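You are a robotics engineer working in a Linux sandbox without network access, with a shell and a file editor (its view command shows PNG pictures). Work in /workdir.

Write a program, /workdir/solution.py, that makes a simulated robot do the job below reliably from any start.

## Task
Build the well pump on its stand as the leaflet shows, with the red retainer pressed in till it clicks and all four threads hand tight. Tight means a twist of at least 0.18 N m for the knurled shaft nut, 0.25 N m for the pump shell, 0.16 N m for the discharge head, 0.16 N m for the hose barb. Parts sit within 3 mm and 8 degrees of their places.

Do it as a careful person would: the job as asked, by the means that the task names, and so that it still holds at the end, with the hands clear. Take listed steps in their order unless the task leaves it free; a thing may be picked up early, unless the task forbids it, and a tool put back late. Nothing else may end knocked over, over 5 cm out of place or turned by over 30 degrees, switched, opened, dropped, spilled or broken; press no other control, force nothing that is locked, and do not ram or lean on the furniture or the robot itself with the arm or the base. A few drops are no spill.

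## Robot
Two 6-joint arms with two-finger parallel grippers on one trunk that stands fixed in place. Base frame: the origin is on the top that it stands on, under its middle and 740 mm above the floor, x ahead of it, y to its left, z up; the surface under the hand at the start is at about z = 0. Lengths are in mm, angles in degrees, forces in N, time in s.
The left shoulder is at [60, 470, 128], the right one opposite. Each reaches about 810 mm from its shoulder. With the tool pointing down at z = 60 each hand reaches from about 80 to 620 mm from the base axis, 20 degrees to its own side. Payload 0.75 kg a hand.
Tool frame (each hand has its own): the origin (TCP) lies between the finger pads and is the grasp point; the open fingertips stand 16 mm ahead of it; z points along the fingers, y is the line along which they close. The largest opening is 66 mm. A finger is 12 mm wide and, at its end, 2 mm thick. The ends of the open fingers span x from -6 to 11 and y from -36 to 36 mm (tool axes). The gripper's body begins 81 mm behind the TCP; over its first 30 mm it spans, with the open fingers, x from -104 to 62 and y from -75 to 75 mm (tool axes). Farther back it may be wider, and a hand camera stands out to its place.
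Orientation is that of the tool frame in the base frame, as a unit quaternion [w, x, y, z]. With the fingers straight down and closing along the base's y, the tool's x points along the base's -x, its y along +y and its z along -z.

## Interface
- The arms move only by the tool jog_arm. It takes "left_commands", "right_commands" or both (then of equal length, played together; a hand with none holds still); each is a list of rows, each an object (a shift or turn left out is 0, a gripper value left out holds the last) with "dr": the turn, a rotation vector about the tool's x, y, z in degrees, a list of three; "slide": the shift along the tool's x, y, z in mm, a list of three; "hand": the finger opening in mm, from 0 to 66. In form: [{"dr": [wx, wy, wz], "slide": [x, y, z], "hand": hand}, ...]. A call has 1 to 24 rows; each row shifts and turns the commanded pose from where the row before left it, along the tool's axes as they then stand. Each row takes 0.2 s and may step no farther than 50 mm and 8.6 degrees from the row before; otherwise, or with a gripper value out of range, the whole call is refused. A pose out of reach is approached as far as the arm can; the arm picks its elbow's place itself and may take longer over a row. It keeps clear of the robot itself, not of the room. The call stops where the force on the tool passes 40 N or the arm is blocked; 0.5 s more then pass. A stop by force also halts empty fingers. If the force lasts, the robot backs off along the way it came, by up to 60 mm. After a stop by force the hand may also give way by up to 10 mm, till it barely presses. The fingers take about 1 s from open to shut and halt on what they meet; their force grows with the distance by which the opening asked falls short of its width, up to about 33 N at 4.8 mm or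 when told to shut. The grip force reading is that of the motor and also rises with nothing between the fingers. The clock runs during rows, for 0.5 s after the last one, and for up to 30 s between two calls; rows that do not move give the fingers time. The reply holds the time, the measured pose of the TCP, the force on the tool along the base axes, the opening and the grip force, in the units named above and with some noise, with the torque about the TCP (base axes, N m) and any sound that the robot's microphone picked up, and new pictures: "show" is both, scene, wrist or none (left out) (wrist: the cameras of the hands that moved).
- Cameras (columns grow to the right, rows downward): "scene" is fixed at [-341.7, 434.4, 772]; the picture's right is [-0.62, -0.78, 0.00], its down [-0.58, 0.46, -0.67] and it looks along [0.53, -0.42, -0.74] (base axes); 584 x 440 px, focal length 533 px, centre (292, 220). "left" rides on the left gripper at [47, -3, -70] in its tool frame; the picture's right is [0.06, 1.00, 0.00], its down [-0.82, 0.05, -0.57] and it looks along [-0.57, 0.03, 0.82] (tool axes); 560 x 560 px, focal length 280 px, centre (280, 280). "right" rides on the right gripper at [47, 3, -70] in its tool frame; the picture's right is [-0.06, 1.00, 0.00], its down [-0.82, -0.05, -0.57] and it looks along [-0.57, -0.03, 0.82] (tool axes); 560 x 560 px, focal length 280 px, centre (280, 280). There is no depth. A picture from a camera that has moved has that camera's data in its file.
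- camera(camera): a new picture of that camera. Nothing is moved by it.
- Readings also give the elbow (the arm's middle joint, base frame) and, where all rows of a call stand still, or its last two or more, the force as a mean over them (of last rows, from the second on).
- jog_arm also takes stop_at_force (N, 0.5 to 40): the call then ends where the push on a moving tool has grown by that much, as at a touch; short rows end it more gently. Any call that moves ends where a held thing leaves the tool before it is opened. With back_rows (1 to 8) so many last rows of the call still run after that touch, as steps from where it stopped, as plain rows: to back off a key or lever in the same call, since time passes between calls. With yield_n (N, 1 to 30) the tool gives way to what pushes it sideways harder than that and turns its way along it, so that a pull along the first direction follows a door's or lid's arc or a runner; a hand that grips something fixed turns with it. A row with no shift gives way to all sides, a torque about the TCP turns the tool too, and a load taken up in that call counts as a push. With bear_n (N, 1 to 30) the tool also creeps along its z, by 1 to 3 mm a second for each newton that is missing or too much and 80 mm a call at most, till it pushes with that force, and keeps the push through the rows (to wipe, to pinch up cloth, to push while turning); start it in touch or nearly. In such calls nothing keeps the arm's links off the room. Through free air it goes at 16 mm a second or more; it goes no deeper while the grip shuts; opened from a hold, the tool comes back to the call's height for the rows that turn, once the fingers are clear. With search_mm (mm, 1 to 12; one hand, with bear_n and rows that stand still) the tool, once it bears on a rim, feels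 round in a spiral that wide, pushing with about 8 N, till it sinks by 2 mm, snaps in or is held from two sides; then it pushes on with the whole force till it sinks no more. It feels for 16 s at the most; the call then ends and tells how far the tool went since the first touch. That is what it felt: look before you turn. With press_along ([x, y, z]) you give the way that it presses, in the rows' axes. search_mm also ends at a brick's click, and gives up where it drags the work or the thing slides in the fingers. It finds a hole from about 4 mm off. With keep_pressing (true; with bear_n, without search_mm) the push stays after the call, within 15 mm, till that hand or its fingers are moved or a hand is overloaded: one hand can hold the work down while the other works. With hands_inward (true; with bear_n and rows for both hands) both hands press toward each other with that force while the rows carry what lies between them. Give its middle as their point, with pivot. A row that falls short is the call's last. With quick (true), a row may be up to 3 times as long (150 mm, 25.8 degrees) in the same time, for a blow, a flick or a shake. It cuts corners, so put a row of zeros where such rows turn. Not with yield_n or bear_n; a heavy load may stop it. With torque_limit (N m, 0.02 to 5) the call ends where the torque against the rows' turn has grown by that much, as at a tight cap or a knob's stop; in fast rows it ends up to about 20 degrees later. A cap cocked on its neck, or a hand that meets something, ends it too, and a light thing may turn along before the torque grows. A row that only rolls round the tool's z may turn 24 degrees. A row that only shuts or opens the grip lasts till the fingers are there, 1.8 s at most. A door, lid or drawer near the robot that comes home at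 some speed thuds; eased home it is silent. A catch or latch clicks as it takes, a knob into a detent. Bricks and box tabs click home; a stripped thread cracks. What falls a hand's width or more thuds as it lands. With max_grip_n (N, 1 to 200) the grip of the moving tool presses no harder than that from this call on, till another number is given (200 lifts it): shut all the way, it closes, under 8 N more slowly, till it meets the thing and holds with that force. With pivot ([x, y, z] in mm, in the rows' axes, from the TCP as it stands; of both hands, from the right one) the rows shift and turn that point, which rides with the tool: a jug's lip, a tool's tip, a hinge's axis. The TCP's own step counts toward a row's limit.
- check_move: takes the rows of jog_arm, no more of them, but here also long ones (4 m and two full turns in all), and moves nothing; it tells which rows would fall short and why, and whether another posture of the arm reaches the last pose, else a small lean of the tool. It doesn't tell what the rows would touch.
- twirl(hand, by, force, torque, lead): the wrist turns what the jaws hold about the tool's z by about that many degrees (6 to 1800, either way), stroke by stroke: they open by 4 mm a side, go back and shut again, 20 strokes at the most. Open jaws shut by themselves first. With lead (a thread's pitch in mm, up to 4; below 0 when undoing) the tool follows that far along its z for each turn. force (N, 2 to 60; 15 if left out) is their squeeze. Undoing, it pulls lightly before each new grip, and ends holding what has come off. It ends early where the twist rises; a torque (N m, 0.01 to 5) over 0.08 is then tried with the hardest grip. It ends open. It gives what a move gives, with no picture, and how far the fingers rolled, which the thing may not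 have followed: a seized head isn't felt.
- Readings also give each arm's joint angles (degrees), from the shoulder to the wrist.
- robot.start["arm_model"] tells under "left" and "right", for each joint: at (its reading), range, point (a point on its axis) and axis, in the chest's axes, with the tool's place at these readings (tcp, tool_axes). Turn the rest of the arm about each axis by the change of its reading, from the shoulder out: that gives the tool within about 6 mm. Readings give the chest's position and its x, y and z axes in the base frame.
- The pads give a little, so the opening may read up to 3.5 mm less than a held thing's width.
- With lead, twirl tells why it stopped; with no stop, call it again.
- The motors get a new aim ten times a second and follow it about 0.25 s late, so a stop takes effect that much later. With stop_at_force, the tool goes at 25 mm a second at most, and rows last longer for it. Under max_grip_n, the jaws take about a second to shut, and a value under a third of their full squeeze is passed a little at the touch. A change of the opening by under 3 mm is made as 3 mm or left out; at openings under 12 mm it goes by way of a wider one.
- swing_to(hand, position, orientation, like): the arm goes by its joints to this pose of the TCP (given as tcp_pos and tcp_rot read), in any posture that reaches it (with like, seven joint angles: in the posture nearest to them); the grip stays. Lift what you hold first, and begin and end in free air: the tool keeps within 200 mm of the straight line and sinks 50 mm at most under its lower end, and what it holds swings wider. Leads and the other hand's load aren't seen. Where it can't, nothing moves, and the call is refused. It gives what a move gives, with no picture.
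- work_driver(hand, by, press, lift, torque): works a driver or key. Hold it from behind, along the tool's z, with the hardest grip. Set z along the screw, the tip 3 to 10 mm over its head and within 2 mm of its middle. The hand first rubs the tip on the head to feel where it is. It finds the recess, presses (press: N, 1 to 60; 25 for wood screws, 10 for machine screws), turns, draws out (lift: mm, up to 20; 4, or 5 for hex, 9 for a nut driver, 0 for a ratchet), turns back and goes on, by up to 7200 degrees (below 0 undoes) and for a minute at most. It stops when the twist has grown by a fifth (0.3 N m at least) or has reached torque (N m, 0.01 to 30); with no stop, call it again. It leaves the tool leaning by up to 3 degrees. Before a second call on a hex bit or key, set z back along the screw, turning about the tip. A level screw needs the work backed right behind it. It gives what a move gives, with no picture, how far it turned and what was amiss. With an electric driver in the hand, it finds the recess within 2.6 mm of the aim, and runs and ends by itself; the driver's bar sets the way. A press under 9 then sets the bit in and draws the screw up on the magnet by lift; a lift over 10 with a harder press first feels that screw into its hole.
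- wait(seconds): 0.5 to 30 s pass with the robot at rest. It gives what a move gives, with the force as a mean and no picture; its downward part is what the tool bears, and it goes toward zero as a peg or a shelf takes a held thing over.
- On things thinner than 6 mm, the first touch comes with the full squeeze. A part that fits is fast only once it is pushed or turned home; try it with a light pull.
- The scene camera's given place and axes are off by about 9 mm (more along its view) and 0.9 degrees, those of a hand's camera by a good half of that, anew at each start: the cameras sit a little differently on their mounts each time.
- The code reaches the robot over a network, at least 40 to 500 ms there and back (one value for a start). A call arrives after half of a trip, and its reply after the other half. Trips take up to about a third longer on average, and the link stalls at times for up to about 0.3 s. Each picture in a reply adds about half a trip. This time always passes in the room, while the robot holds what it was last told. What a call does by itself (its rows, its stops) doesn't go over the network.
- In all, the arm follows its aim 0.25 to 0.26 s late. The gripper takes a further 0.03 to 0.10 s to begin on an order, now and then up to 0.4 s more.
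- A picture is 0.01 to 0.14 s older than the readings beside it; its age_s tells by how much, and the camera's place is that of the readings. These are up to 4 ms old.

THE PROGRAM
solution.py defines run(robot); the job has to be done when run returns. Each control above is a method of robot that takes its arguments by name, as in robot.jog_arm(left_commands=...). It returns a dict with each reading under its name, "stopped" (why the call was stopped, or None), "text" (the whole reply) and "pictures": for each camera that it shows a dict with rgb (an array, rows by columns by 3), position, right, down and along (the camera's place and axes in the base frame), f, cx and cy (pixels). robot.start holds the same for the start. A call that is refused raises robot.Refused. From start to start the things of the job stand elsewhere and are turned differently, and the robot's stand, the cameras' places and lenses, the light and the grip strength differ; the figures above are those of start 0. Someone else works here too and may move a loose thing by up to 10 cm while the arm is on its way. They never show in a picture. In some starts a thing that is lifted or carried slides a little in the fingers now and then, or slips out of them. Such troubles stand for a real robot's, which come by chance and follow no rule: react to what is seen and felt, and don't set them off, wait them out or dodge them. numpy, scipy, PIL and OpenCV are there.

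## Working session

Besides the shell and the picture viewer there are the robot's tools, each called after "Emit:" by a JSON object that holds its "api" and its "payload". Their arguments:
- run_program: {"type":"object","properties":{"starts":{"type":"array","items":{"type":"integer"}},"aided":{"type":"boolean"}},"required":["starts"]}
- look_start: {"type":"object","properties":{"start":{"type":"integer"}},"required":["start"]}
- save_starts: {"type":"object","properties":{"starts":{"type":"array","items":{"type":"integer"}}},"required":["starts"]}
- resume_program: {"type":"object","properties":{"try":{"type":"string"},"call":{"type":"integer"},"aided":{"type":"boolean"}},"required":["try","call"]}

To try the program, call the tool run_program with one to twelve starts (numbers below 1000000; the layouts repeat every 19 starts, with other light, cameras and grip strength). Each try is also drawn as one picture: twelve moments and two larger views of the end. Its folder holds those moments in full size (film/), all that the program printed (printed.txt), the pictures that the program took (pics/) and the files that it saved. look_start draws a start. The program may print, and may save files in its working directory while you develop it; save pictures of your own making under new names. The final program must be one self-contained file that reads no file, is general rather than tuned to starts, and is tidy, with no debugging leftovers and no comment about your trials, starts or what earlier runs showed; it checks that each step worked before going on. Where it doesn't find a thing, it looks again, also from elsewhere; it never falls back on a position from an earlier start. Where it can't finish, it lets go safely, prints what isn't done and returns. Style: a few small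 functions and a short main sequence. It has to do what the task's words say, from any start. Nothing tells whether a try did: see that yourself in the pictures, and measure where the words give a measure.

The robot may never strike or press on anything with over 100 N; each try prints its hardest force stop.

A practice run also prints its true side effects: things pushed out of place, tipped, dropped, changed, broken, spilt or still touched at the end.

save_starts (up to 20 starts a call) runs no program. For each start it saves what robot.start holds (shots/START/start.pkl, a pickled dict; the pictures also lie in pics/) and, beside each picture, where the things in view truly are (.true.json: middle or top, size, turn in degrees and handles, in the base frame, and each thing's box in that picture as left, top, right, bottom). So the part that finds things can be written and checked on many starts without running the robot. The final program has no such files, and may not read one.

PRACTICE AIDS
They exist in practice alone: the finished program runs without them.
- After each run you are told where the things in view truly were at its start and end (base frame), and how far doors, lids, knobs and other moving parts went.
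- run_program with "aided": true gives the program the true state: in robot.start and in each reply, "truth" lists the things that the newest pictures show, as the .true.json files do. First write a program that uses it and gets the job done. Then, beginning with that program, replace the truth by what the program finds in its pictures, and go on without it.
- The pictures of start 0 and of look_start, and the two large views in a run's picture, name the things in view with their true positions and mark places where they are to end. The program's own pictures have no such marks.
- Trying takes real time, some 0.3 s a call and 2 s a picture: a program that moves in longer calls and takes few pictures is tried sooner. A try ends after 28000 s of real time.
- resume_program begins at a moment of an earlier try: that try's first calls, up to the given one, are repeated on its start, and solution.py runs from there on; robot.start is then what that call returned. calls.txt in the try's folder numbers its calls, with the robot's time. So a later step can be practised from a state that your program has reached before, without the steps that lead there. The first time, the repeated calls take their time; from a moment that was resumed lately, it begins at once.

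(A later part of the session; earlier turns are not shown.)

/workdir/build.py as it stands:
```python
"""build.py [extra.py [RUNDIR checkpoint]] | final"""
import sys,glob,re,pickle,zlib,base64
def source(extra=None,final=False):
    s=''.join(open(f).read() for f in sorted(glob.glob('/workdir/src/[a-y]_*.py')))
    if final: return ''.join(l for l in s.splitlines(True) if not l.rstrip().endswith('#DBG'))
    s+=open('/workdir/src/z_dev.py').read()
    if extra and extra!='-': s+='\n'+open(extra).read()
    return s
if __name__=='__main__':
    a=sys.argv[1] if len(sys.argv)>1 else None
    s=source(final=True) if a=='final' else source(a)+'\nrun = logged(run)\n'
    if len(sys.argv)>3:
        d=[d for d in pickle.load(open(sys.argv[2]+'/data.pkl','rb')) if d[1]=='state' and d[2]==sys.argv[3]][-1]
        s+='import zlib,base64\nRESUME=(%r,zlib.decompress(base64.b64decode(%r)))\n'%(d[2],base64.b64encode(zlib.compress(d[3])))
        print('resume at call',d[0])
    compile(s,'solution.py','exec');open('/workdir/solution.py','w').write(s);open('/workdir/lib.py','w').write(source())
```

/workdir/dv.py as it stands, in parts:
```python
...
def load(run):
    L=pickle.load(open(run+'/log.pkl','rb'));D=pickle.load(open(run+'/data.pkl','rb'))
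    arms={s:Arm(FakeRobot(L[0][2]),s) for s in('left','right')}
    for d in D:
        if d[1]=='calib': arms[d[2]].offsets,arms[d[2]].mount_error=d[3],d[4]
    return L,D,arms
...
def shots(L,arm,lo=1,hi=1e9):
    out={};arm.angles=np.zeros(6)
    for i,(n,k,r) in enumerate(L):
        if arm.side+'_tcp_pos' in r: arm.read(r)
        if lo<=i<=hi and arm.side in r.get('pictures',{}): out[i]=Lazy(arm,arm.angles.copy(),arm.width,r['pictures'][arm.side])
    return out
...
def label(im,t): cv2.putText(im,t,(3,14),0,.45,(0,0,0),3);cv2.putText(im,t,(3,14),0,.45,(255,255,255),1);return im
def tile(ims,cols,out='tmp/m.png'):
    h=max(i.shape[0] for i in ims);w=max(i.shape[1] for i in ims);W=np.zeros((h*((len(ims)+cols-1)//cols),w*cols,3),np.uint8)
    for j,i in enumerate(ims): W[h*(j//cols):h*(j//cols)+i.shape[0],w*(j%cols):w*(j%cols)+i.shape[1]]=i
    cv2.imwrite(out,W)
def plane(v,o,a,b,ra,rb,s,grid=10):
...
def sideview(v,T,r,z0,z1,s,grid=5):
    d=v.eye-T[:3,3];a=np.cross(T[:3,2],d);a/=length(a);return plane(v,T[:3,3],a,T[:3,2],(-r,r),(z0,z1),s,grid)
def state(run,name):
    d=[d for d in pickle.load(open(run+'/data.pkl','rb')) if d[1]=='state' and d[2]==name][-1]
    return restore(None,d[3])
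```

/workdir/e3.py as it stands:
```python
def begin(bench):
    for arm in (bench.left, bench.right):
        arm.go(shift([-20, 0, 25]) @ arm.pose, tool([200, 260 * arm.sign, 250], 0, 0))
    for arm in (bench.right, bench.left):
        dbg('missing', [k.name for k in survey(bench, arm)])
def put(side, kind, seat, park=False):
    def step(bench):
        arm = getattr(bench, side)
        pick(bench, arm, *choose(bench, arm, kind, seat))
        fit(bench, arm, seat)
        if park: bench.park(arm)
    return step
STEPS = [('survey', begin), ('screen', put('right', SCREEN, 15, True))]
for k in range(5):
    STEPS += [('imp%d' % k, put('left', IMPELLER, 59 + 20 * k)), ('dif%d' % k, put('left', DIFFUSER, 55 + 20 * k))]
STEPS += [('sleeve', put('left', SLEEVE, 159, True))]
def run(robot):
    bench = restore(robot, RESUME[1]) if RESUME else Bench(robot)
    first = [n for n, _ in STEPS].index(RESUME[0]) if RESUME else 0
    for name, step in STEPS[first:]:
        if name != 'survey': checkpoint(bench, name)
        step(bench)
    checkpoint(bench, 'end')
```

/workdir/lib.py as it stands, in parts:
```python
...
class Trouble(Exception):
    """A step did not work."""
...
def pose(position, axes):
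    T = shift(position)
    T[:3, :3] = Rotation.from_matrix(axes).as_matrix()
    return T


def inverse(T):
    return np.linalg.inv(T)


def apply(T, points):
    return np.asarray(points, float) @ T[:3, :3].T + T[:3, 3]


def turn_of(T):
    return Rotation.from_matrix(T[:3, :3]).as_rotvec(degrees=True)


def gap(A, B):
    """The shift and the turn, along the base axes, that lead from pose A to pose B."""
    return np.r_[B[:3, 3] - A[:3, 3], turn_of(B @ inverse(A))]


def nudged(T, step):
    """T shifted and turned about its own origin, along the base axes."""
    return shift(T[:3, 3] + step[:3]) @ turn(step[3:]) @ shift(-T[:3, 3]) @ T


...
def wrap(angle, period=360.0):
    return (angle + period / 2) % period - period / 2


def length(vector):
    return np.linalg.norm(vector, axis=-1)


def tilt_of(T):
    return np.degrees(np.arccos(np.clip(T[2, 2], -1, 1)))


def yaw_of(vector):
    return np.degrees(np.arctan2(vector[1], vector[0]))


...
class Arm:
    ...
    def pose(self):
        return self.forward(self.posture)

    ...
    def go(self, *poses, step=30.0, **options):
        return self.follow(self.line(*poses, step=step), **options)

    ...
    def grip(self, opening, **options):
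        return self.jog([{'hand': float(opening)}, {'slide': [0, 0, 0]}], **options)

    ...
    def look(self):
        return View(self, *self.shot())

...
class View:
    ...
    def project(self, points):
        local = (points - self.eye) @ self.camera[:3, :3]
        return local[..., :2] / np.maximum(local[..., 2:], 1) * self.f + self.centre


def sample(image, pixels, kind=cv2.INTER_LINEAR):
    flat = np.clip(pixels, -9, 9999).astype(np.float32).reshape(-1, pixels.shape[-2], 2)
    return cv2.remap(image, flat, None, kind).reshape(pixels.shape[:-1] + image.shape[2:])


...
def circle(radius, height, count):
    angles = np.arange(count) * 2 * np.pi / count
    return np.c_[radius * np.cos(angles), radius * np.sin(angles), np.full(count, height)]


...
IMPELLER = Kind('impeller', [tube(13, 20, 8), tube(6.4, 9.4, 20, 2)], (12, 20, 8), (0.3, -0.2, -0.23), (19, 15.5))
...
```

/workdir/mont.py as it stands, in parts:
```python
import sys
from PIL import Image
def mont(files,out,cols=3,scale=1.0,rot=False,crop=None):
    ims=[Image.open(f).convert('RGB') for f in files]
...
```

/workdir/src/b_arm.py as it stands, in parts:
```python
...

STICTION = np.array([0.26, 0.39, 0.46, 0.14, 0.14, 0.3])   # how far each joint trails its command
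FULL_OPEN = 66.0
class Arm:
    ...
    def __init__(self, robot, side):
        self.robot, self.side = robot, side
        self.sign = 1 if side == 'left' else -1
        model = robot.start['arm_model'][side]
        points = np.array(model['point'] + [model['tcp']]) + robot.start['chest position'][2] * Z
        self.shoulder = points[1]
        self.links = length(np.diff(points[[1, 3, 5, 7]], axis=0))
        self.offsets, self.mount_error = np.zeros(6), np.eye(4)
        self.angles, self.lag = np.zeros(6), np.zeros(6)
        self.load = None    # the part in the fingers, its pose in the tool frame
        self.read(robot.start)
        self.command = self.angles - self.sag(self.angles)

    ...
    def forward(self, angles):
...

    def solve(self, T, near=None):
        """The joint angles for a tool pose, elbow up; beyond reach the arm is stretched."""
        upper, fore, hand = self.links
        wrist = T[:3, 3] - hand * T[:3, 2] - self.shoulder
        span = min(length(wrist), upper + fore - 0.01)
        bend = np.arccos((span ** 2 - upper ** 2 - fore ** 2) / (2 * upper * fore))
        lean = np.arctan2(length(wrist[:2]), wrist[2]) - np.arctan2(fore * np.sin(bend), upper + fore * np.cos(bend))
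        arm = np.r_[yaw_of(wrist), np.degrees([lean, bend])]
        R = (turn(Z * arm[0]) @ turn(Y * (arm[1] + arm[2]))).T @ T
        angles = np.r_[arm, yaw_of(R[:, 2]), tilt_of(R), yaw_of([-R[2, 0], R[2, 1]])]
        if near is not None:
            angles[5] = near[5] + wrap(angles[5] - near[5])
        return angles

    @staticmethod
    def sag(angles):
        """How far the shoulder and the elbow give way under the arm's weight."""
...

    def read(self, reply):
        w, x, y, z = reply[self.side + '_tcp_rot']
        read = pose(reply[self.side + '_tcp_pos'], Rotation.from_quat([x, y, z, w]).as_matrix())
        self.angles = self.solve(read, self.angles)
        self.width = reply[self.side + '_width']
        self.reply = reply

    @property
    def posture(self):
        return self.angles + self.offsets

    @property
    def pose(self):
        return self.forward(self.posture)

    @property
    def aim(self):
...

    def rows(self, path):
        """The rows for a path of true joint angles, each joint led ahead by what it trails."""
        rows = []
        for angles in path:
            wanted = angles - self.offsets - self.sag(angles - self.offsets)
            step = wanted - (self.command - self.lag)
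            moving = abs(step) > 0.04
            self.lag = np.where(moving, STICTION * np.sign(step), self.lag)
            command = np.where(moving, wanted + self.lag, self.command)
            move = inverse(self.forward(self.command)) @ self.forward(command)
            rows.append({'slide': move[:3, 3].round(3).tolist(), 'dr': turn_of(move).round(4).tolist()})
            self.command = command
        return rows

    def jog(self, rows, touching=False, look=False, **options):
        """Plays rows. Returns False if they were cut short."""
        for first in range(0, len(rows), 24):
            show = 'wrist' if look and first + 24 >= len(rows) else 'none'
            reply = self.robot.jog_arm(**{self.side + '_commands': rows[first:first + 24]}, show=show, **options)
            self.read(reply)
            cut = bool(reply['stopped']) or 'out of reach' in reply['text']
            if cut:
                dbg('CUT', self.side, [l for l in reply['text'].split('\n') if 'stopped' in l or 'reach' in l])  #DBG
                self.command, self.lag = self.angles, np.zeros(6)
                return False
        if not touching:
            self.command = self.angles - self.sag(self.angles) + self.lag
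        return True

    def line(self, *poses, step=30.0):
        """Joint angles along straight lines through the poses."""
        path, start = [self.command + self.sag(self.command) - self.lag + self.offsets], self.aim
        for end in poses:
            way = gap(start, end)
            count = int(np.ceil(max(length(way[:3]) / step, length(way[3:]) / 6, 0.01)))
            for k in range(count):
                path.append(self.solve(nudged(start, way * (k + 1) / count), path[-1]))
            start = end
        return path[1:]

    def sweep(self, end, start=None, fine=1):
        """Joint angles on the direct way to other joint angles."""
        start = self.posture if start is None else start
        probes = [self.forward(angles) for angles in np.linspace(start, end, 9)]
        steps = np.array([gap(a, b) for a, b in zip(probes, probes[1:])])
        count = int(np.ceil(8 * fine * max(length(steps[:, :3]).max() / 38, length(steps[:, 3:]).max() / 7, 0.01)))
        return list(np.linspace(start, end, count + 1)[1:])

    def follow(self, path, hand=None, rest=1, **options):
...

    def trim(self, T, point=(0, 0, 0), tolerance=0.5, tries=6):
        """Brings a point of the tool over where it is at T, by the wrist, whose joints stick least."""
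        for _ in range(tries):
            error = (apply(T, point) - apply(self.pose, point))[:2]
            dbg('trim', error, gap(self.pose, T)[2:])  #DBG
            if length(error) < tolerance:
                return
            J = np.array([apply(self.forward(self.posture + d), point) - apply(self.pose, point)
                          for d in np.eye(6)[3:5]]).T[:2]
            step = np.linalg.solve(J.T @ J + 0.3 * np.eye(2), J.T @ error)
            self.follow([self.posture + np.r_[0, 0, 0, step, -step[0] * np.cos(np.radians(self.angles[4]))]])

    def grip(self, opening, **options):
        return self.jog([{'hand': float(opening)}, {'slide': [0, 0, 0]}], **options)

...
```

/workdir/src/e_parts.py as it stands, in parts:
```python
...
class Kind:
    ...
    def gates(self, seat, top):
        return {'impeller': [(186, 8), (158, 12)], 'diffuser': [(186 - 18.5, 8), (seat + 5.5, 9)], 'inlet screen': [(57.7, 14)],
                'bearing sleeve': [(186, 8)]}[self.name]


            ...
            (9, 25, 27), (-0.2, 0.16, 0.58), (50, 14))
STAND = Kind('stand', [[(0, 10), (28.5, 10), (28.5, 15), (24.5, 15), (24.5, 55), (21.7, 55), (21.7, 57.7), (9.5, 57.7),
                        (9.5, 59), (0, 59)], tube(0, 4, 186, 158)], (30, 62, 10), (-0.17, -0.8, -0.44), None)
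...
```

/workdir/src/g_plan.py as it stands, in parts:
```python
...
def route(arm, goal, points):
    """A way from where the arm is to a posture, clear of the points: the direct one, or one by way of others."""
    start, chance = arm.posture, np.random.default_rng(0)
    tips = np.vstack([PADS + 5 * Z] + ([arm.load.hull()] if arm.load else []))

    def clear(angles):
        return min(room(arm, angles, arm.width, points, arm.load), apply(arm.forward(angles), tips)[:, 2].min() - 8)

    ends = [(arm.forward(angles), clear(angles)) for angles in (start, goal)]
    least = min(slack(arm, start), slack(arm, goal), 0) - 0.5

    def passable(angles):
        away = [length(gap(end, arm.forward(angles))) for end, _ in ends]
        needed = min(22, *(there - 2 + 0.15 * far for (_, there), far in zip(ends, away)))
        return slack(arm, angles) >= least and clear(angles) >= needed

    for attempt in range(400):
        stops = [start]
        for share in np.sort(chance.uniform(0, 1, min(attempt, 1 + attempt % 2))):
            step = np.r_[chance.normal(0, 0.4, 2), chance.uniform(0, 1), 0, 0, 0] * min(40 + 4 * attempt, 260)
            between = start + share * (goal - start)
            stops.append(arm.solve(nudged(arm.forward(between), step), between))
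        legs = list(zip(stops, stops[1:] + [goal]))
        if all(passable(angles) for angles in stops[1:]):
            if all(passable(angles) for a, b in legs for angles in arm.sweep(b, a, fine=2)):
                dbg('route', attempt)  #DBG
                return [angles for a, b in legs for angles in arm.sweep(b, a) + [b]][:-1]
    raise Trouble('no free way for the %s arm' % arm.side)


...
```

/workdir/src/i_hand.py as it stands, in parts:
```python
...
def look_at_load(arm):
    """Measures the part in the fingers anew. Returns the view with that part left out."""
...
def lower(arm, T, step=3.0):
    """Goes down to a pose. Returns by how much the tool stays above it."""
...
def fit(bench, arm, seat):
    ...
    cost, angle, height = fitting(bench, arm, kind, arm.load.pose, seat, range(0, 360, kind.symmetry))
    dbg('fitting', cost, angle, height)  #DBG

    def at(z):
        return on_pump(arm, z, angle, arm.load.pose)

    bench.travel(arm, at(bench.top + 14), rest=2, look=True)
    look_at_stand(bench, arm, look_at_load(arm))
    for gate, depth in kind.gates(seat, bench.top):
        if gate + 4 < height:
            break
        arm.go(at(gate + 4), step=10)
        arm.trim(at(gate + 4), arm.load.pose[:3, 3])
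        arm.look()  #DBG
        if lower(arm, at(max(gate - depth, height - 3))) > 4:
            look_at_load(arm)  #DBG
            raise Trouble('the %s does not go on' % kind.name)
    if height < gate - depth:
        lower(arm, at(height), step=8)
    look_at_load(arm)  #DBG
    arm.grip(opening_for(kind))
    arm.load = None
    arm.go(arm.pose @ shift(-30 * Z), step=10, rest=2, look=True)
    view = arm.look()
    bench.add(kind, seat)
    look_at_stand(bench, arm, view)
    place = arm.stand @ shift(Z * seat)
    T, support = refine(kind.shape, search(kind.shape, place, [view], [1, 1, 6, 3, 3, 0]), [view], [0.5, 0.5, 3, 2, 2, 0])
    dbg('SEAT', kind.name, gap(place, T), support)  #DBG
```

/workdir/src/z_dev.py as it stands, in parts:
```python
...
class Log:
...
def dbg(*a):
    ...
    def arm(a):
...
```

```bash
cd /workdir && cat tomo.py && python - <<'E'
import re
p='src/b_arm.py';s=open(p).read()
s=s.replace("def solve(self, T, near=None):","def solve(self, T):")
s=s.replace("""        angles = np.r_[arm, yaw_of(R[:, 2]), tilt_of(R), yaw_of([-R[2, 0], R[2, 1]])]
        if near is not None:
            angles[5] = near[5] + wrap(angles[5] - near[5])
        return angles
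""","""        return np.r_[arm, yaw_of(R[:, 2]), tilt_of(R), yaw_of([-R[2, 0], R[2, 1]])]
""")
s=s.replace("self.angles = self.solve(read, self.angles)","self.angles = self.solve(read)")
s=s.replace("        self.angles, self.lag = np.zeros(6), np.zeros(6)\n","        self.lag = np.zeros(6)\n")
a=s.index("    @property\n    def aim");b=s.index("    def sweep")
s=s[:a]+'''    def rows(self, path):
        """The rows for a path of true joint angles, each joint led ahead by what it trails."""
        rows, last = [], self.posture
        for angles in path:
            moving = abs(angles - last) > 0.04
            self.lag = np.where(moving, STICTION * np.sign(angles - last), self.lag)
            last = np.where(moving, angles, last)
            command = np.where(moving, angles - self.offsets - self.sag(angles - self.offsets) + self.lag, self.command)
            move = inverse(self.forward(self.command)) @ self.forward(command)
            rows.append({'slide': move[:3, 3].round(3).tolist(), 'dr': turn_of(move).round(4).tolist()})
            self.command = command
        return rows

    def jog(self, rows, touching=False, look=False, **options):
        """Plays rows. Returns False if they were cut short."""
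        before = self.angles
        for first in range(0, len(rows), 24):
            show = 'wrist' if look and first + 24 >= len(rows) else 'none'
            reply = self.robot.jog_arm(**{self.side + '_commands': rows[first:first + 24]}, show=show, **options)
            self.read(reply)
            if reply['stopped'] or 'out of reach' in reply['text']:
                dbg('CUT', self.side, [l for l in reply['text'].split('\\n') if 'stopped' in l or 'reach' in l])  #DBG
                self.command, self.lag = self.angles, np.zeros(6)
                return False
        if not touching:
            slid = (self.angles - before) * np.sign(self.lag) > 0.15
            self.command = np.where(slid | (abs(self.angles - before) > 2),
                                    self.angles - self.sag(self.angles) + self.lag, self.command)
        return True

    def line(self, *poses, step=30.0):
        """Joint angles along straight lines through the poses."""
        path = []
        for start, end in zip((self.pose,) + poses, poses):
            way = gap(start, end)
            count = int(np.ceil(max(length(way[:3]) / step, length(way[3:]) / 6, 0.01)))
            path += [self.solve(nudged(start, way * (k + 1) / count)) for k in range(count)]
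        return path

'''+s[b:]
a=s.index("    def trim");b=s.index("    def grip")
s=s[:a]+'''    def trim(self, T, point=(0, 0, 0), tolerance=0.9, tries=4):
        """Brings a point of the tool to where it is at T. The wrist makes up for steps too small for the stiff joints."""
        for _ in range(tries):
            error = apply(T, point) - apply(self.pose, point)
            dbg('trim', error, gap(self.pose, T)[3:])  #DBG
            if length(error * (1, 1, 0.4)) < tolerance:
                return
            self.follow([self.compromise(T, point)])

    def compromise(self, T, point):
        goal = self.solve(T)
        angles = np.where(abs(goal - self.posture) < [0.3, 0.3, 0.3, 0, 0, 0], self.posture, goal)

        def miss(angles):
            there = self.forward(angles)
            return np.r_[(apply(T, point) - apply(there, point)) * (1, 1, 0.3), gap(there, T)[3:] * 0.4]

        J = np.array([miss(angles) - miss(angles + d) for d in np.eye(6)[3:]]).T
        return angles + np.r_[0, 0, 0, np.linalg.lstsq(J, miss(angles), rcond=None)[0]]

'''+s[b:]
s=s.replace("STICTION = np.array([0.26, 0.39, 0.46, 0.14, 0.14, 0.3])","STICTION = np.array([0.28, 0.45, 0.5, 0.16, 0.16, 0.3])")
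open(p,'w').write(s)
p='src/g_plan.py';s=open(p).read()
s=s.replace("arm.solve(nudged(arm.forward(between), step), between)","arm.solve(nudged(arm.forward(between), step))")
open(p,'w').write(s)
E
python build.py e3.py
```

```text
from dv import *
def tomo(S,pairs,r1,z0,z1,st=.25,k=3):
    R,Zz=np.meshgrid(np.arange(2,r1,st),np.arange(z1,z0,-st));acc=np.zeros(R.shape);cnt=0
    for T,v in pairs:
        e=apply(inverse(T),v.eye);a0=np.arctan2(e[1],e[0]);t=a0+np.linspace(-np.pi,np.pi,48,endpoint=False)
        P=np.stack([R[...,None]*np.cos(t),R[...,None]*np.sin(t),Zz[...,None]+0*t],-1).reshape(-1,48,3)
        out=[]
        for Q in np.array_split(P,max(1,len(P)//20000+1)):
            u=v.project(apply(T,Q));d=np.roll(u,-1,1)-np.roll(u,1,1);n=d[...,::-1]*(1,-1)/(length(d)[...,None]+1e-9)
            out.append((np.tanh(edge_across(sample(v.edges,u),n)/.08)*sample(v.clear,u)).mean(1))
        w=1/length(e)**2;acc+=w*np.concatenate(out).reshape(R.shape);cnt+=w
    acc/=cnt;im=cv2.applyColorMap((np.clip(acc/acc.max(),0,1)**1.5*255).astype(np.uint8),cv2.COLORMAP_INFERNO);im=cv2.resize(im,None,fx=k,fy=k,interpolation=cv2.INTER_CUBIC)
    px=lambda r,z:(int(((r-2)/st+.5)*k),int(((z1-z)/st+.5)*k))
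    for p in S.profiles: cv2.polylines(im,[np.array([px(*q) for q in p])],True,(0,255,0),1)
    from scipy.ndimage import maximum_filter
    pk=np.argwhere((acc==maximum_filter(acc,7))&(acc>.35*acc.max()));pk=sorted(pk,key=lambda p:-acc[tuple(p)])[:12]
    for p in pk: cv2.putText(im,'%.1f,%.1f'%(R[tuple(p)],Zz[tuple(p)]),(px(R[tuple(p)],Zz[tuple(p)])[0]-30,px(R[tuple(p)],Zz[tuple(p)])[1]-5),0,.38,(255,255,255))
    return im,[(round(R[tuple(p)],1),round(Zz[tuple(p)],1),round(acc[tuple(p)],2)) for p in pk]
def good(S,T,V,share=.75,n=6):
    return sorted([v for v,p,_ in sightings(S,T,V) if len(p)>share*len(S.outline(apply(inverse(T),v.eye))[0])],key=lambda v:length(v.eye-T[:3,3]))[:n]
```

```bash
cd /workdir && python - <<'E'
p='src/e_parts.py';s=open(p).read()
s=s.replace("(28.5, 15), (24.5, 15)","(28.5, 18), (24.5, 18)")
s=s.replace("[(186, 8), (158, 12)]","[(184, 10), (156, 12)]").replace("[(186 - 18.5, 8), (seat + 5.5, 9)]","[(186 - 18.5, 10), (seat + 5.5, 9)]")
open(p,'w').write(s)
p='src/i_hand.py';s=open(p).read()
a=s.index("    for gate, depth in kind.gates");b=s.index("    look_at_load(arm)  #DBG\n    arm.grip(opening")
s=s[:a]+'''    for gate, depth in kind.gates(seat, bench.top):
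        if gate + 4 < height:
            break
        arm.go(at(gate + 5), step=10)
        arm.trim(at(gate + 5), arm.load.pose[:3, 3])
        arm.look()  #DBG
        end = max(gate - depth, height - 4)
        short = lower(arm, at(end)) - max(seat - end, 0)
        if short > 3:
            short = lower(arm, at(end - 4)) - 4 - max(seat - end, 0)
        if short > 3:
            look_at_load(arm)  #DBG
            arm.jog([{'slide': [0, 0, 0]}] * 2, touching=True, bear_n=4, search_mm=4, press_along=(-arm.pose[2, :3]).tolist())
            dbg('SEARCH', arm.reply['stopped'], arm.reply['text'].split('chest axes')[-1][50:], gap(at(end), arm.pose))  #DBG
            look_at_load(arm)  #DBG
            if gap(at(end), arm.pose)[2] - max(seat - end, 0) > 3:
                raise Trouble('the %s does not go on' % kind.name)
    if height < end:
        lower(arm, at(height), step=8)
'''+s[b:]
open(p,'w').write(s)
E
sed -i "s/SCREEN, 15, True/SCREEN, 18, True/" e3.py; python build.py e3.py
```

```text
(no output)
```

Emit:
{"api": "run_program", "payload": {"starts": [0,2]}}

```text
start 0: the program ran to its end; ended at 153 s after 62 calls; force stops 0; side effects: wp impeller is still touched; picture: runs/009_start0/film.png
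truly, at the start (base frame, mm): pump stand middle [195.0, -36.0, 93.0], turned -82.0 degrees; impeller middle [95.0, 284.0, 18.0], turned 66.0 degrees; diffuser middle [243.0, 352.0, 17.0], turned 162.0 degrees; impeller middle [97.0, 215.0, 18.0], turned -90.0 degrees; diffuser middle [247.0, 215.0, 19.0], turned -90.0 degrees; impeller middle [114.0, 119.0, 18.0], turned 12.0 degrees; diffuser middle [247.0, 133.0, 19.0], turned -90.0 degrees; impeller middle [29.0, 321.0, 18.0], turned -173.0 degrees; diffuser middle [173.0, 297.0, 19.0], turned -90.0 degrees; impeller middle [23.0, 215.0, 18.0], turned -90.0 degrees; diffuser middle [173.0, 215.0, 19.0], turned -90.0 degrees; inlet screen middle [61.0, -181.0, 21.0], turned -61.0 degrees; bearing sleeve middle [173.0, 160.0, 14.0], turned 19.0 degrees; valve poppet middle [129.0, -181.0, 29.0], turned -89.0 degrees; knurled shaft nut middle [-12.0, 127.0, 14.0], turned 169.0 degrees; pump shell middle [220.0, -269.0, 86.0], turned -89.0 degrees
truly, at the end (base frame, mm): pump stand middle [195.0, -36.0, 93.0], turned -82.0 degrees; impeller middle [95.0, 284.0, 18.0], turned 66.0 degrees; diffuser middle [243.0, 352.0, 17.0], turned 162.0 degrees; impeller middle [97.0, 215.0, 18.0], turned -90.0 degrees; diffuser middle [247.0, 215.0, 19.0], turned -90.0 degrees; impeller middle [114.0, 119.0, 18.0], turned 12.0 degrees; diffuser middle [247.0, 133.0, 19.0], turned -90.0 degrees; impeller middle [29.0, 321.0, 18.0], turned -173.0 degrees; diffuser middle [173.0, 297.0, 19.0], turned -90.0 degrees; impeller middle [195.0, -36.0, 158.0], turned 158.0 degrees; diffuser middle [173.0, 215.0, 19.0], turned -90.0 degrees; inlet screen middle [195.0, -36.0, 31.0], turned -53.0 degrees; bearing sleeve middle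 [173.0, 160.0, 14.0], turned 19.0 degrees; valve poppet middle [129.0, -181.0, 29.0], turned -89.0 degrees; knurled shaft nut middle [-12.0, 127.0, 14.0], turned 169.0 degrees; pump shell middle [220.0, -269.0, 86.0], turned -89.0 degrees
Traceback (most recent call last):
  File "solution.py", line 998, in run
    try: main(robot)
         ~~~~^^^^^^^
  File "solution.py", line 1047, in run
    step(bench)
    ~~~~^^^^^^^
  File "solution.py", line 1035, in step
    fit(bench, arm, seat)
    ~~~^^^^^^^^^^^^^^^^^^
  File "solution.py", line 960, in fit
    raise Trouble('the %s does not go on' % kind.name)
<run_path>.Trouble: the impeller does not go on

start 2: the program ran to its end; ended at 242 s after 92 calls; force stops 1, the hardest at 40 N; side effects: wp stand is still touched; picture: runs/009_start2/film.png
truly, at the start (base frame, mm): pump stand middle [186.0, -30.0, 93.0], turned -158.0 degrees; impeller middle [87.0, 317.0, 18.0], turned 131.0 degrees; diffuser middle [271.0, 321.0, 19.0], turned -152.0 degrees; impeller middle [96.0, 216.0, 18.0], turned -91.0 degrees; diffuser middle [246.0, 214.0, 19.0], turned -91.0 degrees; impeller middle [95.0, 134.0, 18.0], turned -91.0 degrees; diffuser middle [237.0, 110.0, 19.0], turned 146.0 degrees; impeller middle [22.0, 325.0, 18.0], turned -89.0 degrees; diffuser middle [163.0, 308.0, 19.0], turned -2.0 degrees; impeller middle [22.0, 216.0, 18.0], turned -91.0 degrees; diffuser middle [183.0, 236.0, 19.0], turned 178.0 degrees; inlet screen middle [-20.0, -186.0, 18.0], turned -105.0 degrees; bearing sleeve middle [148.0, 148.0, 14.0], turned 105.0 degrees; valve poppet middle [165.0, -190.0, 29.0], turned 139.0 degrees; knurled shaft nut middle [43.0, 126.0, 14.0], turned 37.0 degrees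; pump shell middle [225.0, -270.0, 86.0], turned -90.0 degrees
truly, at the end (base frame, mm): pump stand middle [186.0, -30.0, 93.0], turned -158.0 degrees; impeller middle [87.0, 317.0, 18.0], turned 131.0 degrees; diffuser middle [271.0, 321.0, 19.0], turned -152.0 degrees; impeller middle [96.0, 216.0, 18.0], turned -91.0 degrees; diffuser middle [246.0, 214.0, 19.0], turned -91.0 degrees; impeller middle [186.0, -30.0, 151.0], turned -38.0 degrees; diffuser middle [185.0, -31.0, 152.0], turned 9.0 degrees; impeller middle [22.0, 325.0, 18.0], turned -89.0 degrees; diffuser middle [163.0, 308.0, 19.0], turned -2.0 degrees; impeller middle [22.0, 216.0, 18.0], turned -91.0 degrees; diffuser middle [183.0, 236.0, 19.0], turned 179.0 degrees; inlet screen middle [186.0, -30.0, 31.0], turned 97.0 degrees; bearing sleeve middle [148.0, 148.0, 14.0], turned 105.0 degrees; valve poppet middle [165.0, -190.0, 29.0], turned 139.0 degrees; knurled shaft nut middle [43.0, 126.0, 14.0], turned 37.0 degrees; pump shell middle [225.0, -270.0, 86.0], turned -90.0 degrees
Traceback (most recent call last):
  File "solution.py", line 998, in run
    try: main(robot)
         ~~~~^^^^^^^
  File "solution.py", line 1047, in run
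    step(bench)
    ~~~~^^^^^^^
  File "solution.py", line 1035, in step
    fit(bench, arm, seat)
    ~~~^^^^^^^^^^^^^^^^^^
  File "solution.py", line 955, in fit
    look_at_load(arm)  #DBG
    ~~~~~~~~~~~~^^^^^
  File "solution.py", line 913, in look_at_load
    raise Trouble('the %s has slipped' % load.kind.name)
<run_path>.Trouble: the diffuser has slipped
```

```bash
cd /workdir && for s in 0 2; do sed -n '/===== screen/,$p' runs/009_start$s/dbg.txt | grep -v -E 'found|calib|label|trunk|fingers|Traceback|route' | cut -c1-250; echo; done
```

```text
22 62s ===== screen
22 62s choose inlet screen [ 59.17 -182.42 8.73] 10.67 10 52
23 74s look inlet screen [-0.7 -0.54 -0.93 -0.17 -0.47 0. ] 0.50
24 76s look inlet screen [-0.69 -0.17 -0.68 -0.4 1.84 0.01] 0.48
24 76s trim [-1.01 0.05 -1.03] [-0.31 2.03 0.17]
25 77s trim [-0.68 -0.85 -0.66] [-0.16 0.12 0.07]
26 78s trim [0.08 1.2 0.29] [ 0.65 -0.17 0.07]
27 79s trim [-1.02 0.04 -0.8 ] [ 0.04 -0.23 0.28]
29 81s gripped 54.20 [ 0.85 0.53 -2.16 -0.23 0.26 -0.09]
30 82s fitting 6.99 180 33
31 86s load [-0.84 0.4 1.26 0. 0. -0. ] 0.67 54.20
31 86s stand [ 0.12 0.04 0. -0. 0. 1.91] 0.55
32 90s trim [ 0.28 1.16 -0.88] [ 0.29 -0.15 -0.22]
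33 91s trim [0.01 0.72 1.17] [ 0.12 -0.06 0.09]
35 93s lower 71.46 [ 0.66 0.2 0.52 -0.08 -0.24 0.04] [-0.5, 0.5, 1.5]
36 94s lower 60.76 [ 0.83 0.28 0.62 -0.16 -0.28 0.01] [0.0, 0.5, 0.8]
37 94s load [ 1.78 0.02 -0.73 -0.29 5.02 0.36] 0.52 53.90
39 97s stand [ 2.5 0.74 0. 0. 0. -2.39] 0.46
39 97s SEAT inlet screen [-2.23 -0.25 -0.34 0.68 0.46 0.01] 0.51
40 103s ===== imp0
40 103s choose impeller [ 23.77 216.6 10.09] 4.90 350 45
41 108s look impeller [ 0.63 0.04 -0.34 -0.1 -0.09 0. ] 0.63
42 109s look impeller [-0.01 -0.01 -0.08 0.19 0.27 0. ] 0.65
42 109s trim [-1.42 0.3 -0.02] [ 0.14 0.54 -0.32]
43 110s trim [-0.75 -0.65 -0.35] [-0.2 -0.04 0.06]
44 112s gripped 17.70 [-0.54 -0.49 -0.05 -0.21 -0.14 1.12]
45 114s fitting 2.80 60 59
47 122s load [ 0.44 0.64 -0.14 -0.08 -0.19 0.07] 0.73 17.70
47 122s stand [-0.06 1.02 0. -0. -0. -0.96] 0.58
48 123s trim [ 0.19 1.4 -0.2 ] [-0.26 0.05 -0.15]
49 124s trim [0.37 0.24 5.5 ] [-0.28 0.25 0.15]
50 126s trim [1.47 0.89 1.22] [-0.42 -0.06 0.37]
51 126s trim [-0.16 0.76 5.9 ] [-0.5 -0.01 -0.43]
54 129s lower 200.52 [-1.77 -1.11 1.71 -0.33 0.01 -0.24] [0.0, -1.4, 1.5]
55 131s trim [ 1.54 1.28 -1.77] [0.34 0.1 0.14]
56 132s trim [ 0.75 -0.19 0.15] [-0.27 -0.03 -0.17]
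58 134s lower 170.52 [-0.19 -0.56 5.36 -0.31 0.27 0.01] [0.6, 1.6, 7.4]
59 136s lower 166.52 [-0.23 -0.66 9.05 -0.78 0.31 -0.06] [0.6, 4.9, 11.4]
60 136s load [ 0.03 -0. -0.34 0.06 1.49 -0.09] 0.67 17.70
61 152s SEARCH None 0.0, 1.0]] [-0.22 -1.4 4.01 1.09 0.01 0.61]
62 152s load [-0.44 -0.04 -0.22 -0.14 0.3 0.14] 0.66 17.70

22 70s ===== screen
22 70s choose inlet screen [ -18.11 -189.1 8.83] 10.12 180 52
24 86s look inlet screen [-0.67 -0.84 -0.77 0.46 -0.38 -0.01] 0.55
25 88s look inlet screen [-0.09 -0.12 -0.28 -0.29 -0.32 -0. ] 0.60
25 88s trim [ 0.05 0.49 -0.99] [-0.07 -0.29 -0.09]
26 90s gripped 53.70 [ 0.6 1.03 0.19 -0.18 -0.58 -0.07]
27 92s fitting 7.91 90 33
29 102s load [-0.01 -0.21 0.85 0.26 2.29 -0.38] 0.65 53.60
29 102s stand [ 0.34 0.13 0. 0. 0. -0.22] 0.66
30 106s trim [-3.9 1.49 1.84] [-0.12 0.23 0.31]
31 107s trim [ 0.57 -1.17 0.54] [0.21 0.1 0.24]
32 108s trim [0.09 0.5 3.19] [-0.08 0.39 0.09]
33 110s trim [0.38 1.65 1.1 ] [0.5 0.42 0.03]
36 114s lower 74.34 [ 1.21 0.15 2.62 0.1 -0.23 0.18] [1.4, 2.2, 1.5]
37 116s lower 63.64 [ 1.28 0.54 3.77 0.54 -0.36 0.09] [1.6, 2.9, 0.8]
38 116s load [ 0.7 -0.15 0.62 -0.4 2.25 0.59] 0.49 53.60
40 120s stand [2.67 1.93 0. 0. 0. 0.39] 0.49
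40 120s SEAT inlet screen [-1.78 -0.05 -0.63 0.51 -0.11 -0.02] 0.47
41 126s ===== imp0
41 126s choose impeller [ 97.57 135.73 11.43] 4.93 190 45
42 133s look impeller [-0.49 -0.26 -0.4 0.3 0.32 0. ] 0.56
43 135s look impeller [ 0.28 -0.03 0.28 -0.15 -0.27 -0. ] 0.51
43 135s trim [ 1.86 -0.88 0.16] [-0.13 -0. 0.17]
44 137s trim [ 1.77 -0.46 0.35] [-0.03 0.02 0.13]
45 138s trim [ 1.77 -0.36 0.45] [-0.03 0.02 0.13]
46 139s trim [ 1.77 -0.36 0.45] [-0.03 0.02 0.13]
48 143s gripped 18.00 [ 2.51 -1.31 0.25 -0.11 -0.12 -10.74]
49 145s fitting 3.33 300 59
50 149s load [-1.21 0.44 1.17 -0.12 -0.9 0.16] 0.51 17.80
50 149s stand [-0.35 0.49 0. -0. -0. -0.33] 0.65
51 151s trim [-1.01 -0.37 -1.46] [0.28 0.35 0.07]
52 152s trim [ 0.53 -0.93 -1.18] [-0.06 -0.23 0.06]
53 153s trim [ 0.67 -0.91 -0.96] [ 0.03 -0.29 0.17]
54 154s trim [ 0.77 -0.91 -0.76] [ 0.03 -0.29 0.17]
57 159s lower 202.36 [ 0.2 0.73 1.61 -0.02 -0. -0.03] [0.2, -0.5, 1.9]
58 160s trim [-0.27 -0.13 -2.42] [ 0.08 -0.11 0.04]
59 161s trim [ 0.46 -0.69 -1.41] [-0.04 -0.2 -0.01]
60 162s trim [ 0.46 -0.09 -1.32] [ 0.22 -0.13 0.03]
62 166s lower 172.36 [-0.01 -0.38 5.9 -0.65 -0.42 0.15] [-1.2, 3.1, 5.5]
63 168s lower 168.36 [ 0.06 -0.55 9.25 -0.93 -0.19 0.17] [-1.7, 5.5, 9.3]
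64 168s load [ 0.5 -0.23 -0.26 0.06 1.09 -0.05] 0.63 17.80
65 186s SEARCH None 0]] [ 0.19 -0.35 2.53 0.47 0.18 1.37]
66 186s load [-0.45 0.01 -0.03 0.01 -0.92 0.01] 0.58 17.80
67 189s CUT left ['stopped in row 10 (left hand): the force on the tool passed its limit at 40 N (the readings are from after the stop); the commanded pose is now the measured one']
67 189s lower 87.17 [ 0.69 -2.57 84.2 -5.88 -0.01 2.24] [-1.0, 9.0, 3.6]
68 189s load [ 1.39 -0.85 -0.71 1.72 6.43 -1.89] 0.46 18.10
70 193s stand [-0.04 -0.89 0. -0. -0. 0.33] 0.39
70 193s SEAT impeller [ 0.37 1.78 -4.6 3.13 1.32 -0.06] 0.31
70 193s ===== dif0
70 193s choose diffuser [239.02 109.96 11.24] 5.72 10 52
72 202s look diffuser [ 1. 0.01 -0.28 -0.51 0.59 -0. ] 0.58
73 205s look diffuser [-0.13 0.02 -0.38 -0.03 1.31 0. ] 0.54
73 205s trim [ 0.18 -0.8 0.76] [0.16 1.03 0.13]
74 207s gripped 46.80 [-0.46 -1.41 1.63 -0.44 1.49 0.23]
75 209s fitting 3.00 110 55
77 220s load [-0.45 -0.09 0.57 0.02 -0.07 -0.03] 0.58 46.80
77 220s stand [-3.2 -2.83 0. -0. -0. 1.77] 0.29
78 222s trim [-0.99 1.55 0.09] [ 0.07 0.1 -0.14]
79 223s trim [ 0.37 -0.46 4.37] [-0.48 -0.18 -0.08]
80 224s trim [0.71 1.02 0.62] [ 0.16 -0.09 0.13]
81 226s trim [0.1 0.32 2.04] [-0.22 0.12 0.12]
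83 228s lower 178.18 [ 0.4 -0.3 0.23 0.23 -0.2 0.25] [-0.5, -1.8, 1.3]
84 231s CUT left ['stopped in row 9 (left hand): the held thing left the tool; the commanded pose is now the measured one']
84 231s trim [ -0.85 1.56 -20.19] [ 0.09 0.05 -0.27]
85 232s trim [ 0.85 1.62 -10.46] [1.15 0.71 0.12]
86 234s trim [ 1.15 1.84 -8.63] [ 0.47 -0.09 -0.39]
87 235s trim [ 1.11 2.06 -3.27] [ 0.37 -0.03 0.09]
90 239s lower 72.18 [-2.35 -3.32 7.23 -1.01 0.73 -0.54] [-2.0, 7.3, 16.3]
91 241s lower 68.18 [-2.33 -3.28 11.14 -1.48 1.02 -0.91] [-3.0, 10.9, 19.2]
92 241s load [ 2.95 -0.32 3.4 0.32 4.48 -0.42] 0.41 11.90
```

```bash
cd /workdir && cat > t5.py <<'E'
from dv import *
ims=[]
for s,calls in ((0,(57,60,62)),(2,(61,64,66,68,70))):
    run='runs/009_start%d'%s;L,D,A=load(run);b=state(run,'imp0');SL=shots(L,A['left'])
    ims+=[label(sideview(SL[i](),b.left.stand,26,125,190,7.5),str(i)) for i in calls]
tile(ims,4)
E
python t5.py
```

```text
(no output)
```

View /workdir/tmp/m.png

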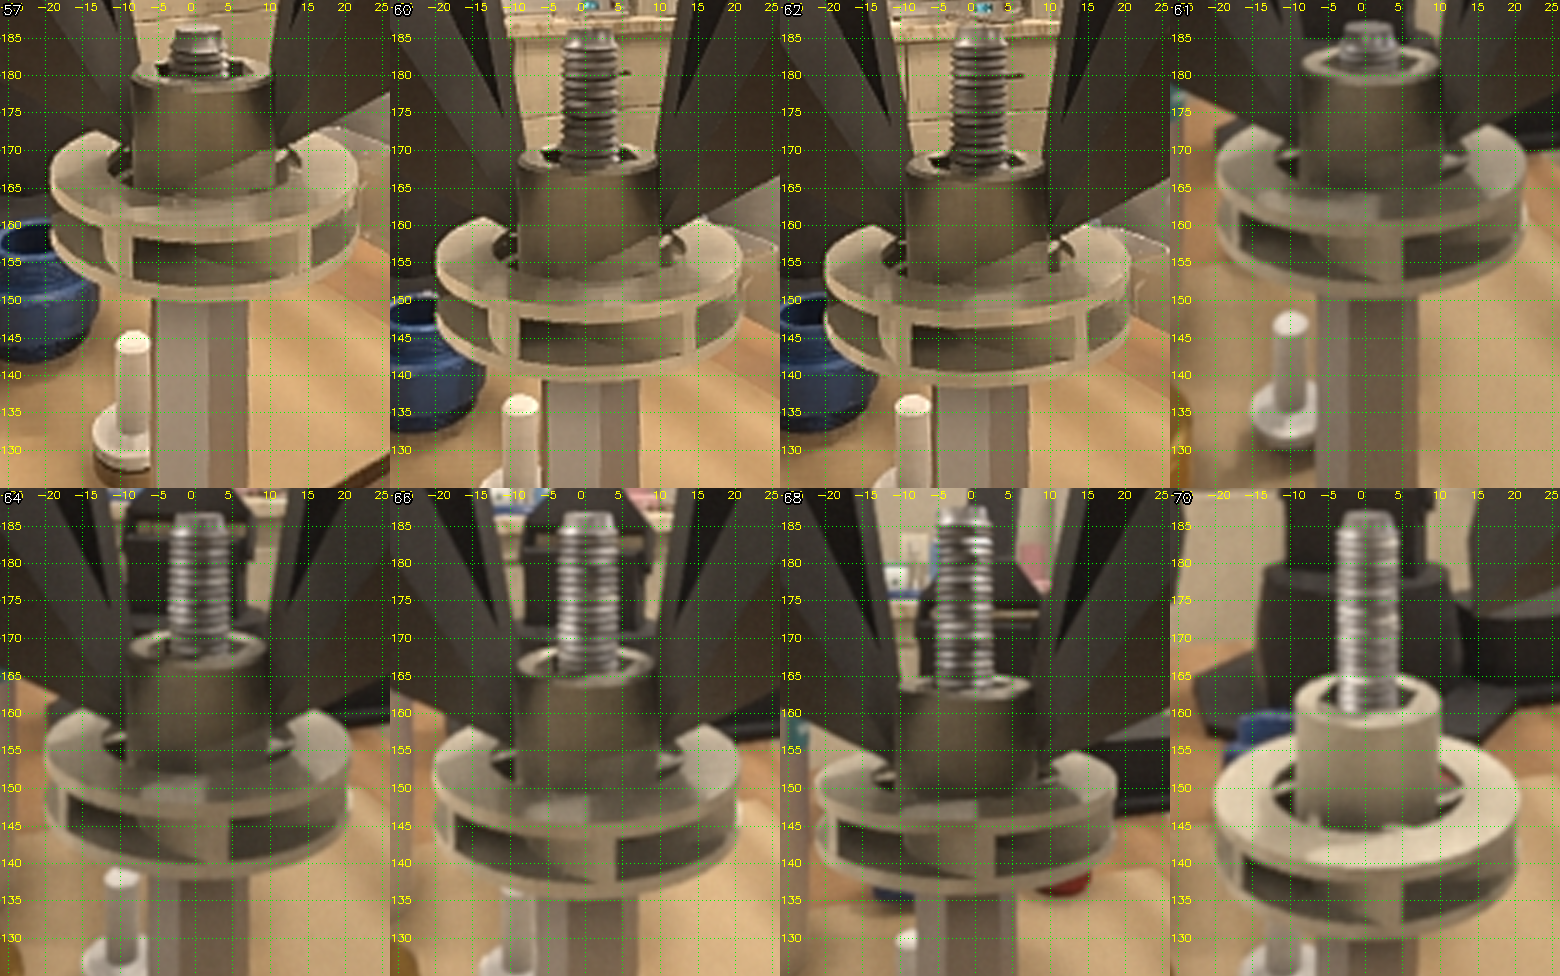

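```bash
cd /workdir && cat > t5.py <<'E'
from dv import *
ims=[]
for s,calls in ((0,(60,)),(2,(64,70))):
    run='runs/009_start%d'%s;L,D,A=load(run);b=state(run,'imp0');SL=shots(L,A['left'])
    for i in calls: print(i,yaw_of(apply(inverse(b.left.stand),SL[i]().eye))%60)
# close-ups from above of the impellers on the mat, in their fitted frames
run='runs/009_start0';L,D,A=load(run);b=state(run,'imp0');V=[x() for x in shots(L,A['left'],1,42).values()]
for p in [p for p in b.parts if p.kind is IMPELLER][:4]:
    v=min(V,key=lambda v:length(v.eye-p.pose[:3,3])/ ((v.eye-p.pose[:3,3])[2]/length(v.eye-p.pose[:3,3]))**2+1e4*(sample(v.clear,v.project(apply(p.pose,circle(9,20,8)))[None]).mean()<.9))
    ims.append(plane(v,apply(p.pose,20*Z),p.pose[:3,0],p.pose[:3,1],(-12,12),(-12,12),14,5));print(p.pose[:3,3],yaw_of(p.pose[:,0]))
tile(ims,4)
E
python t5.py
```

```text
60 49.19404192651774
64 20.9092761414529
70 20.98617495983111
[114.45 121.     9.77] 41.21666212226864
[ 97.5  216.6    9.77] -0.09027090597490395
[ 95.42 285.5    9.78] 38.15750865231358
[ 23.77 216.6   10.09] -0.05644590642314806
```

View /workdir/tmp/m.png

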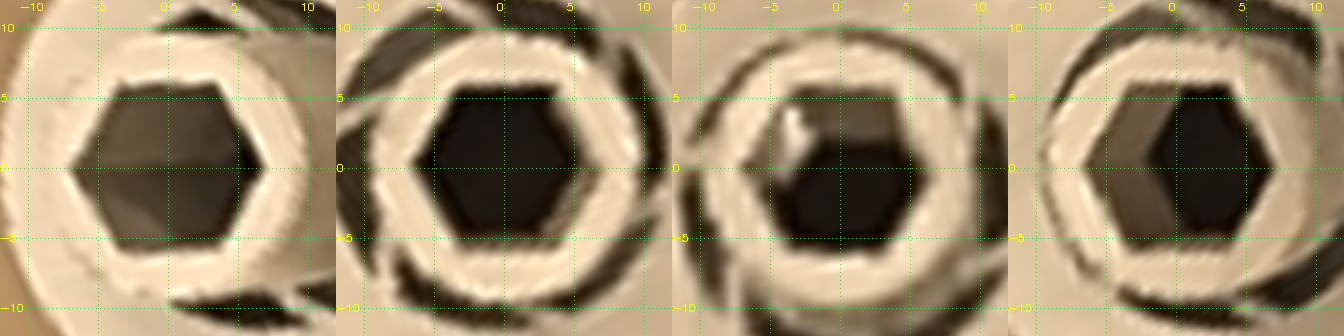

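```bash
cd /workdir && cat > t5.py <<'E'
from dv import *
ims=[]
for s,side,calls in ((0,'right',(34,39)),(0,'left',(47,53)),(2,'right',(35,40)),(2,'left',(50,56))):
    run='runs/009_start%d'%s;L,D,A=load(run);b=state(run,'screen');SL=shots(L,A[side]);T=getattr(b,side).stand
    for i in calls:
        i=min(SL,key=lambda k:abs(k-i));v=SL[i]();im=sideview(v,T,10,125,165,18,0);im=cv2.normalize(im,None,0,255,cv2.NORM_MINMAX)
        a=yaw_of(apply(inverse(T),v.eye))
        for k in range(6):
            t=np.radians(60*k-a)
            if np.cos(t)>-.5: x=int((10-6.8*np.sin(t))*18);im[-60:,x]=(0,255,0)
        ims.append(label(im,'%d %.0f'%(i,a%60)))
tile(ims,4)
E
python t5.py; python mont.py tmp/m.png -c 1 -s 0.8 -o tmp/m.png
```

```text
(no output)
```

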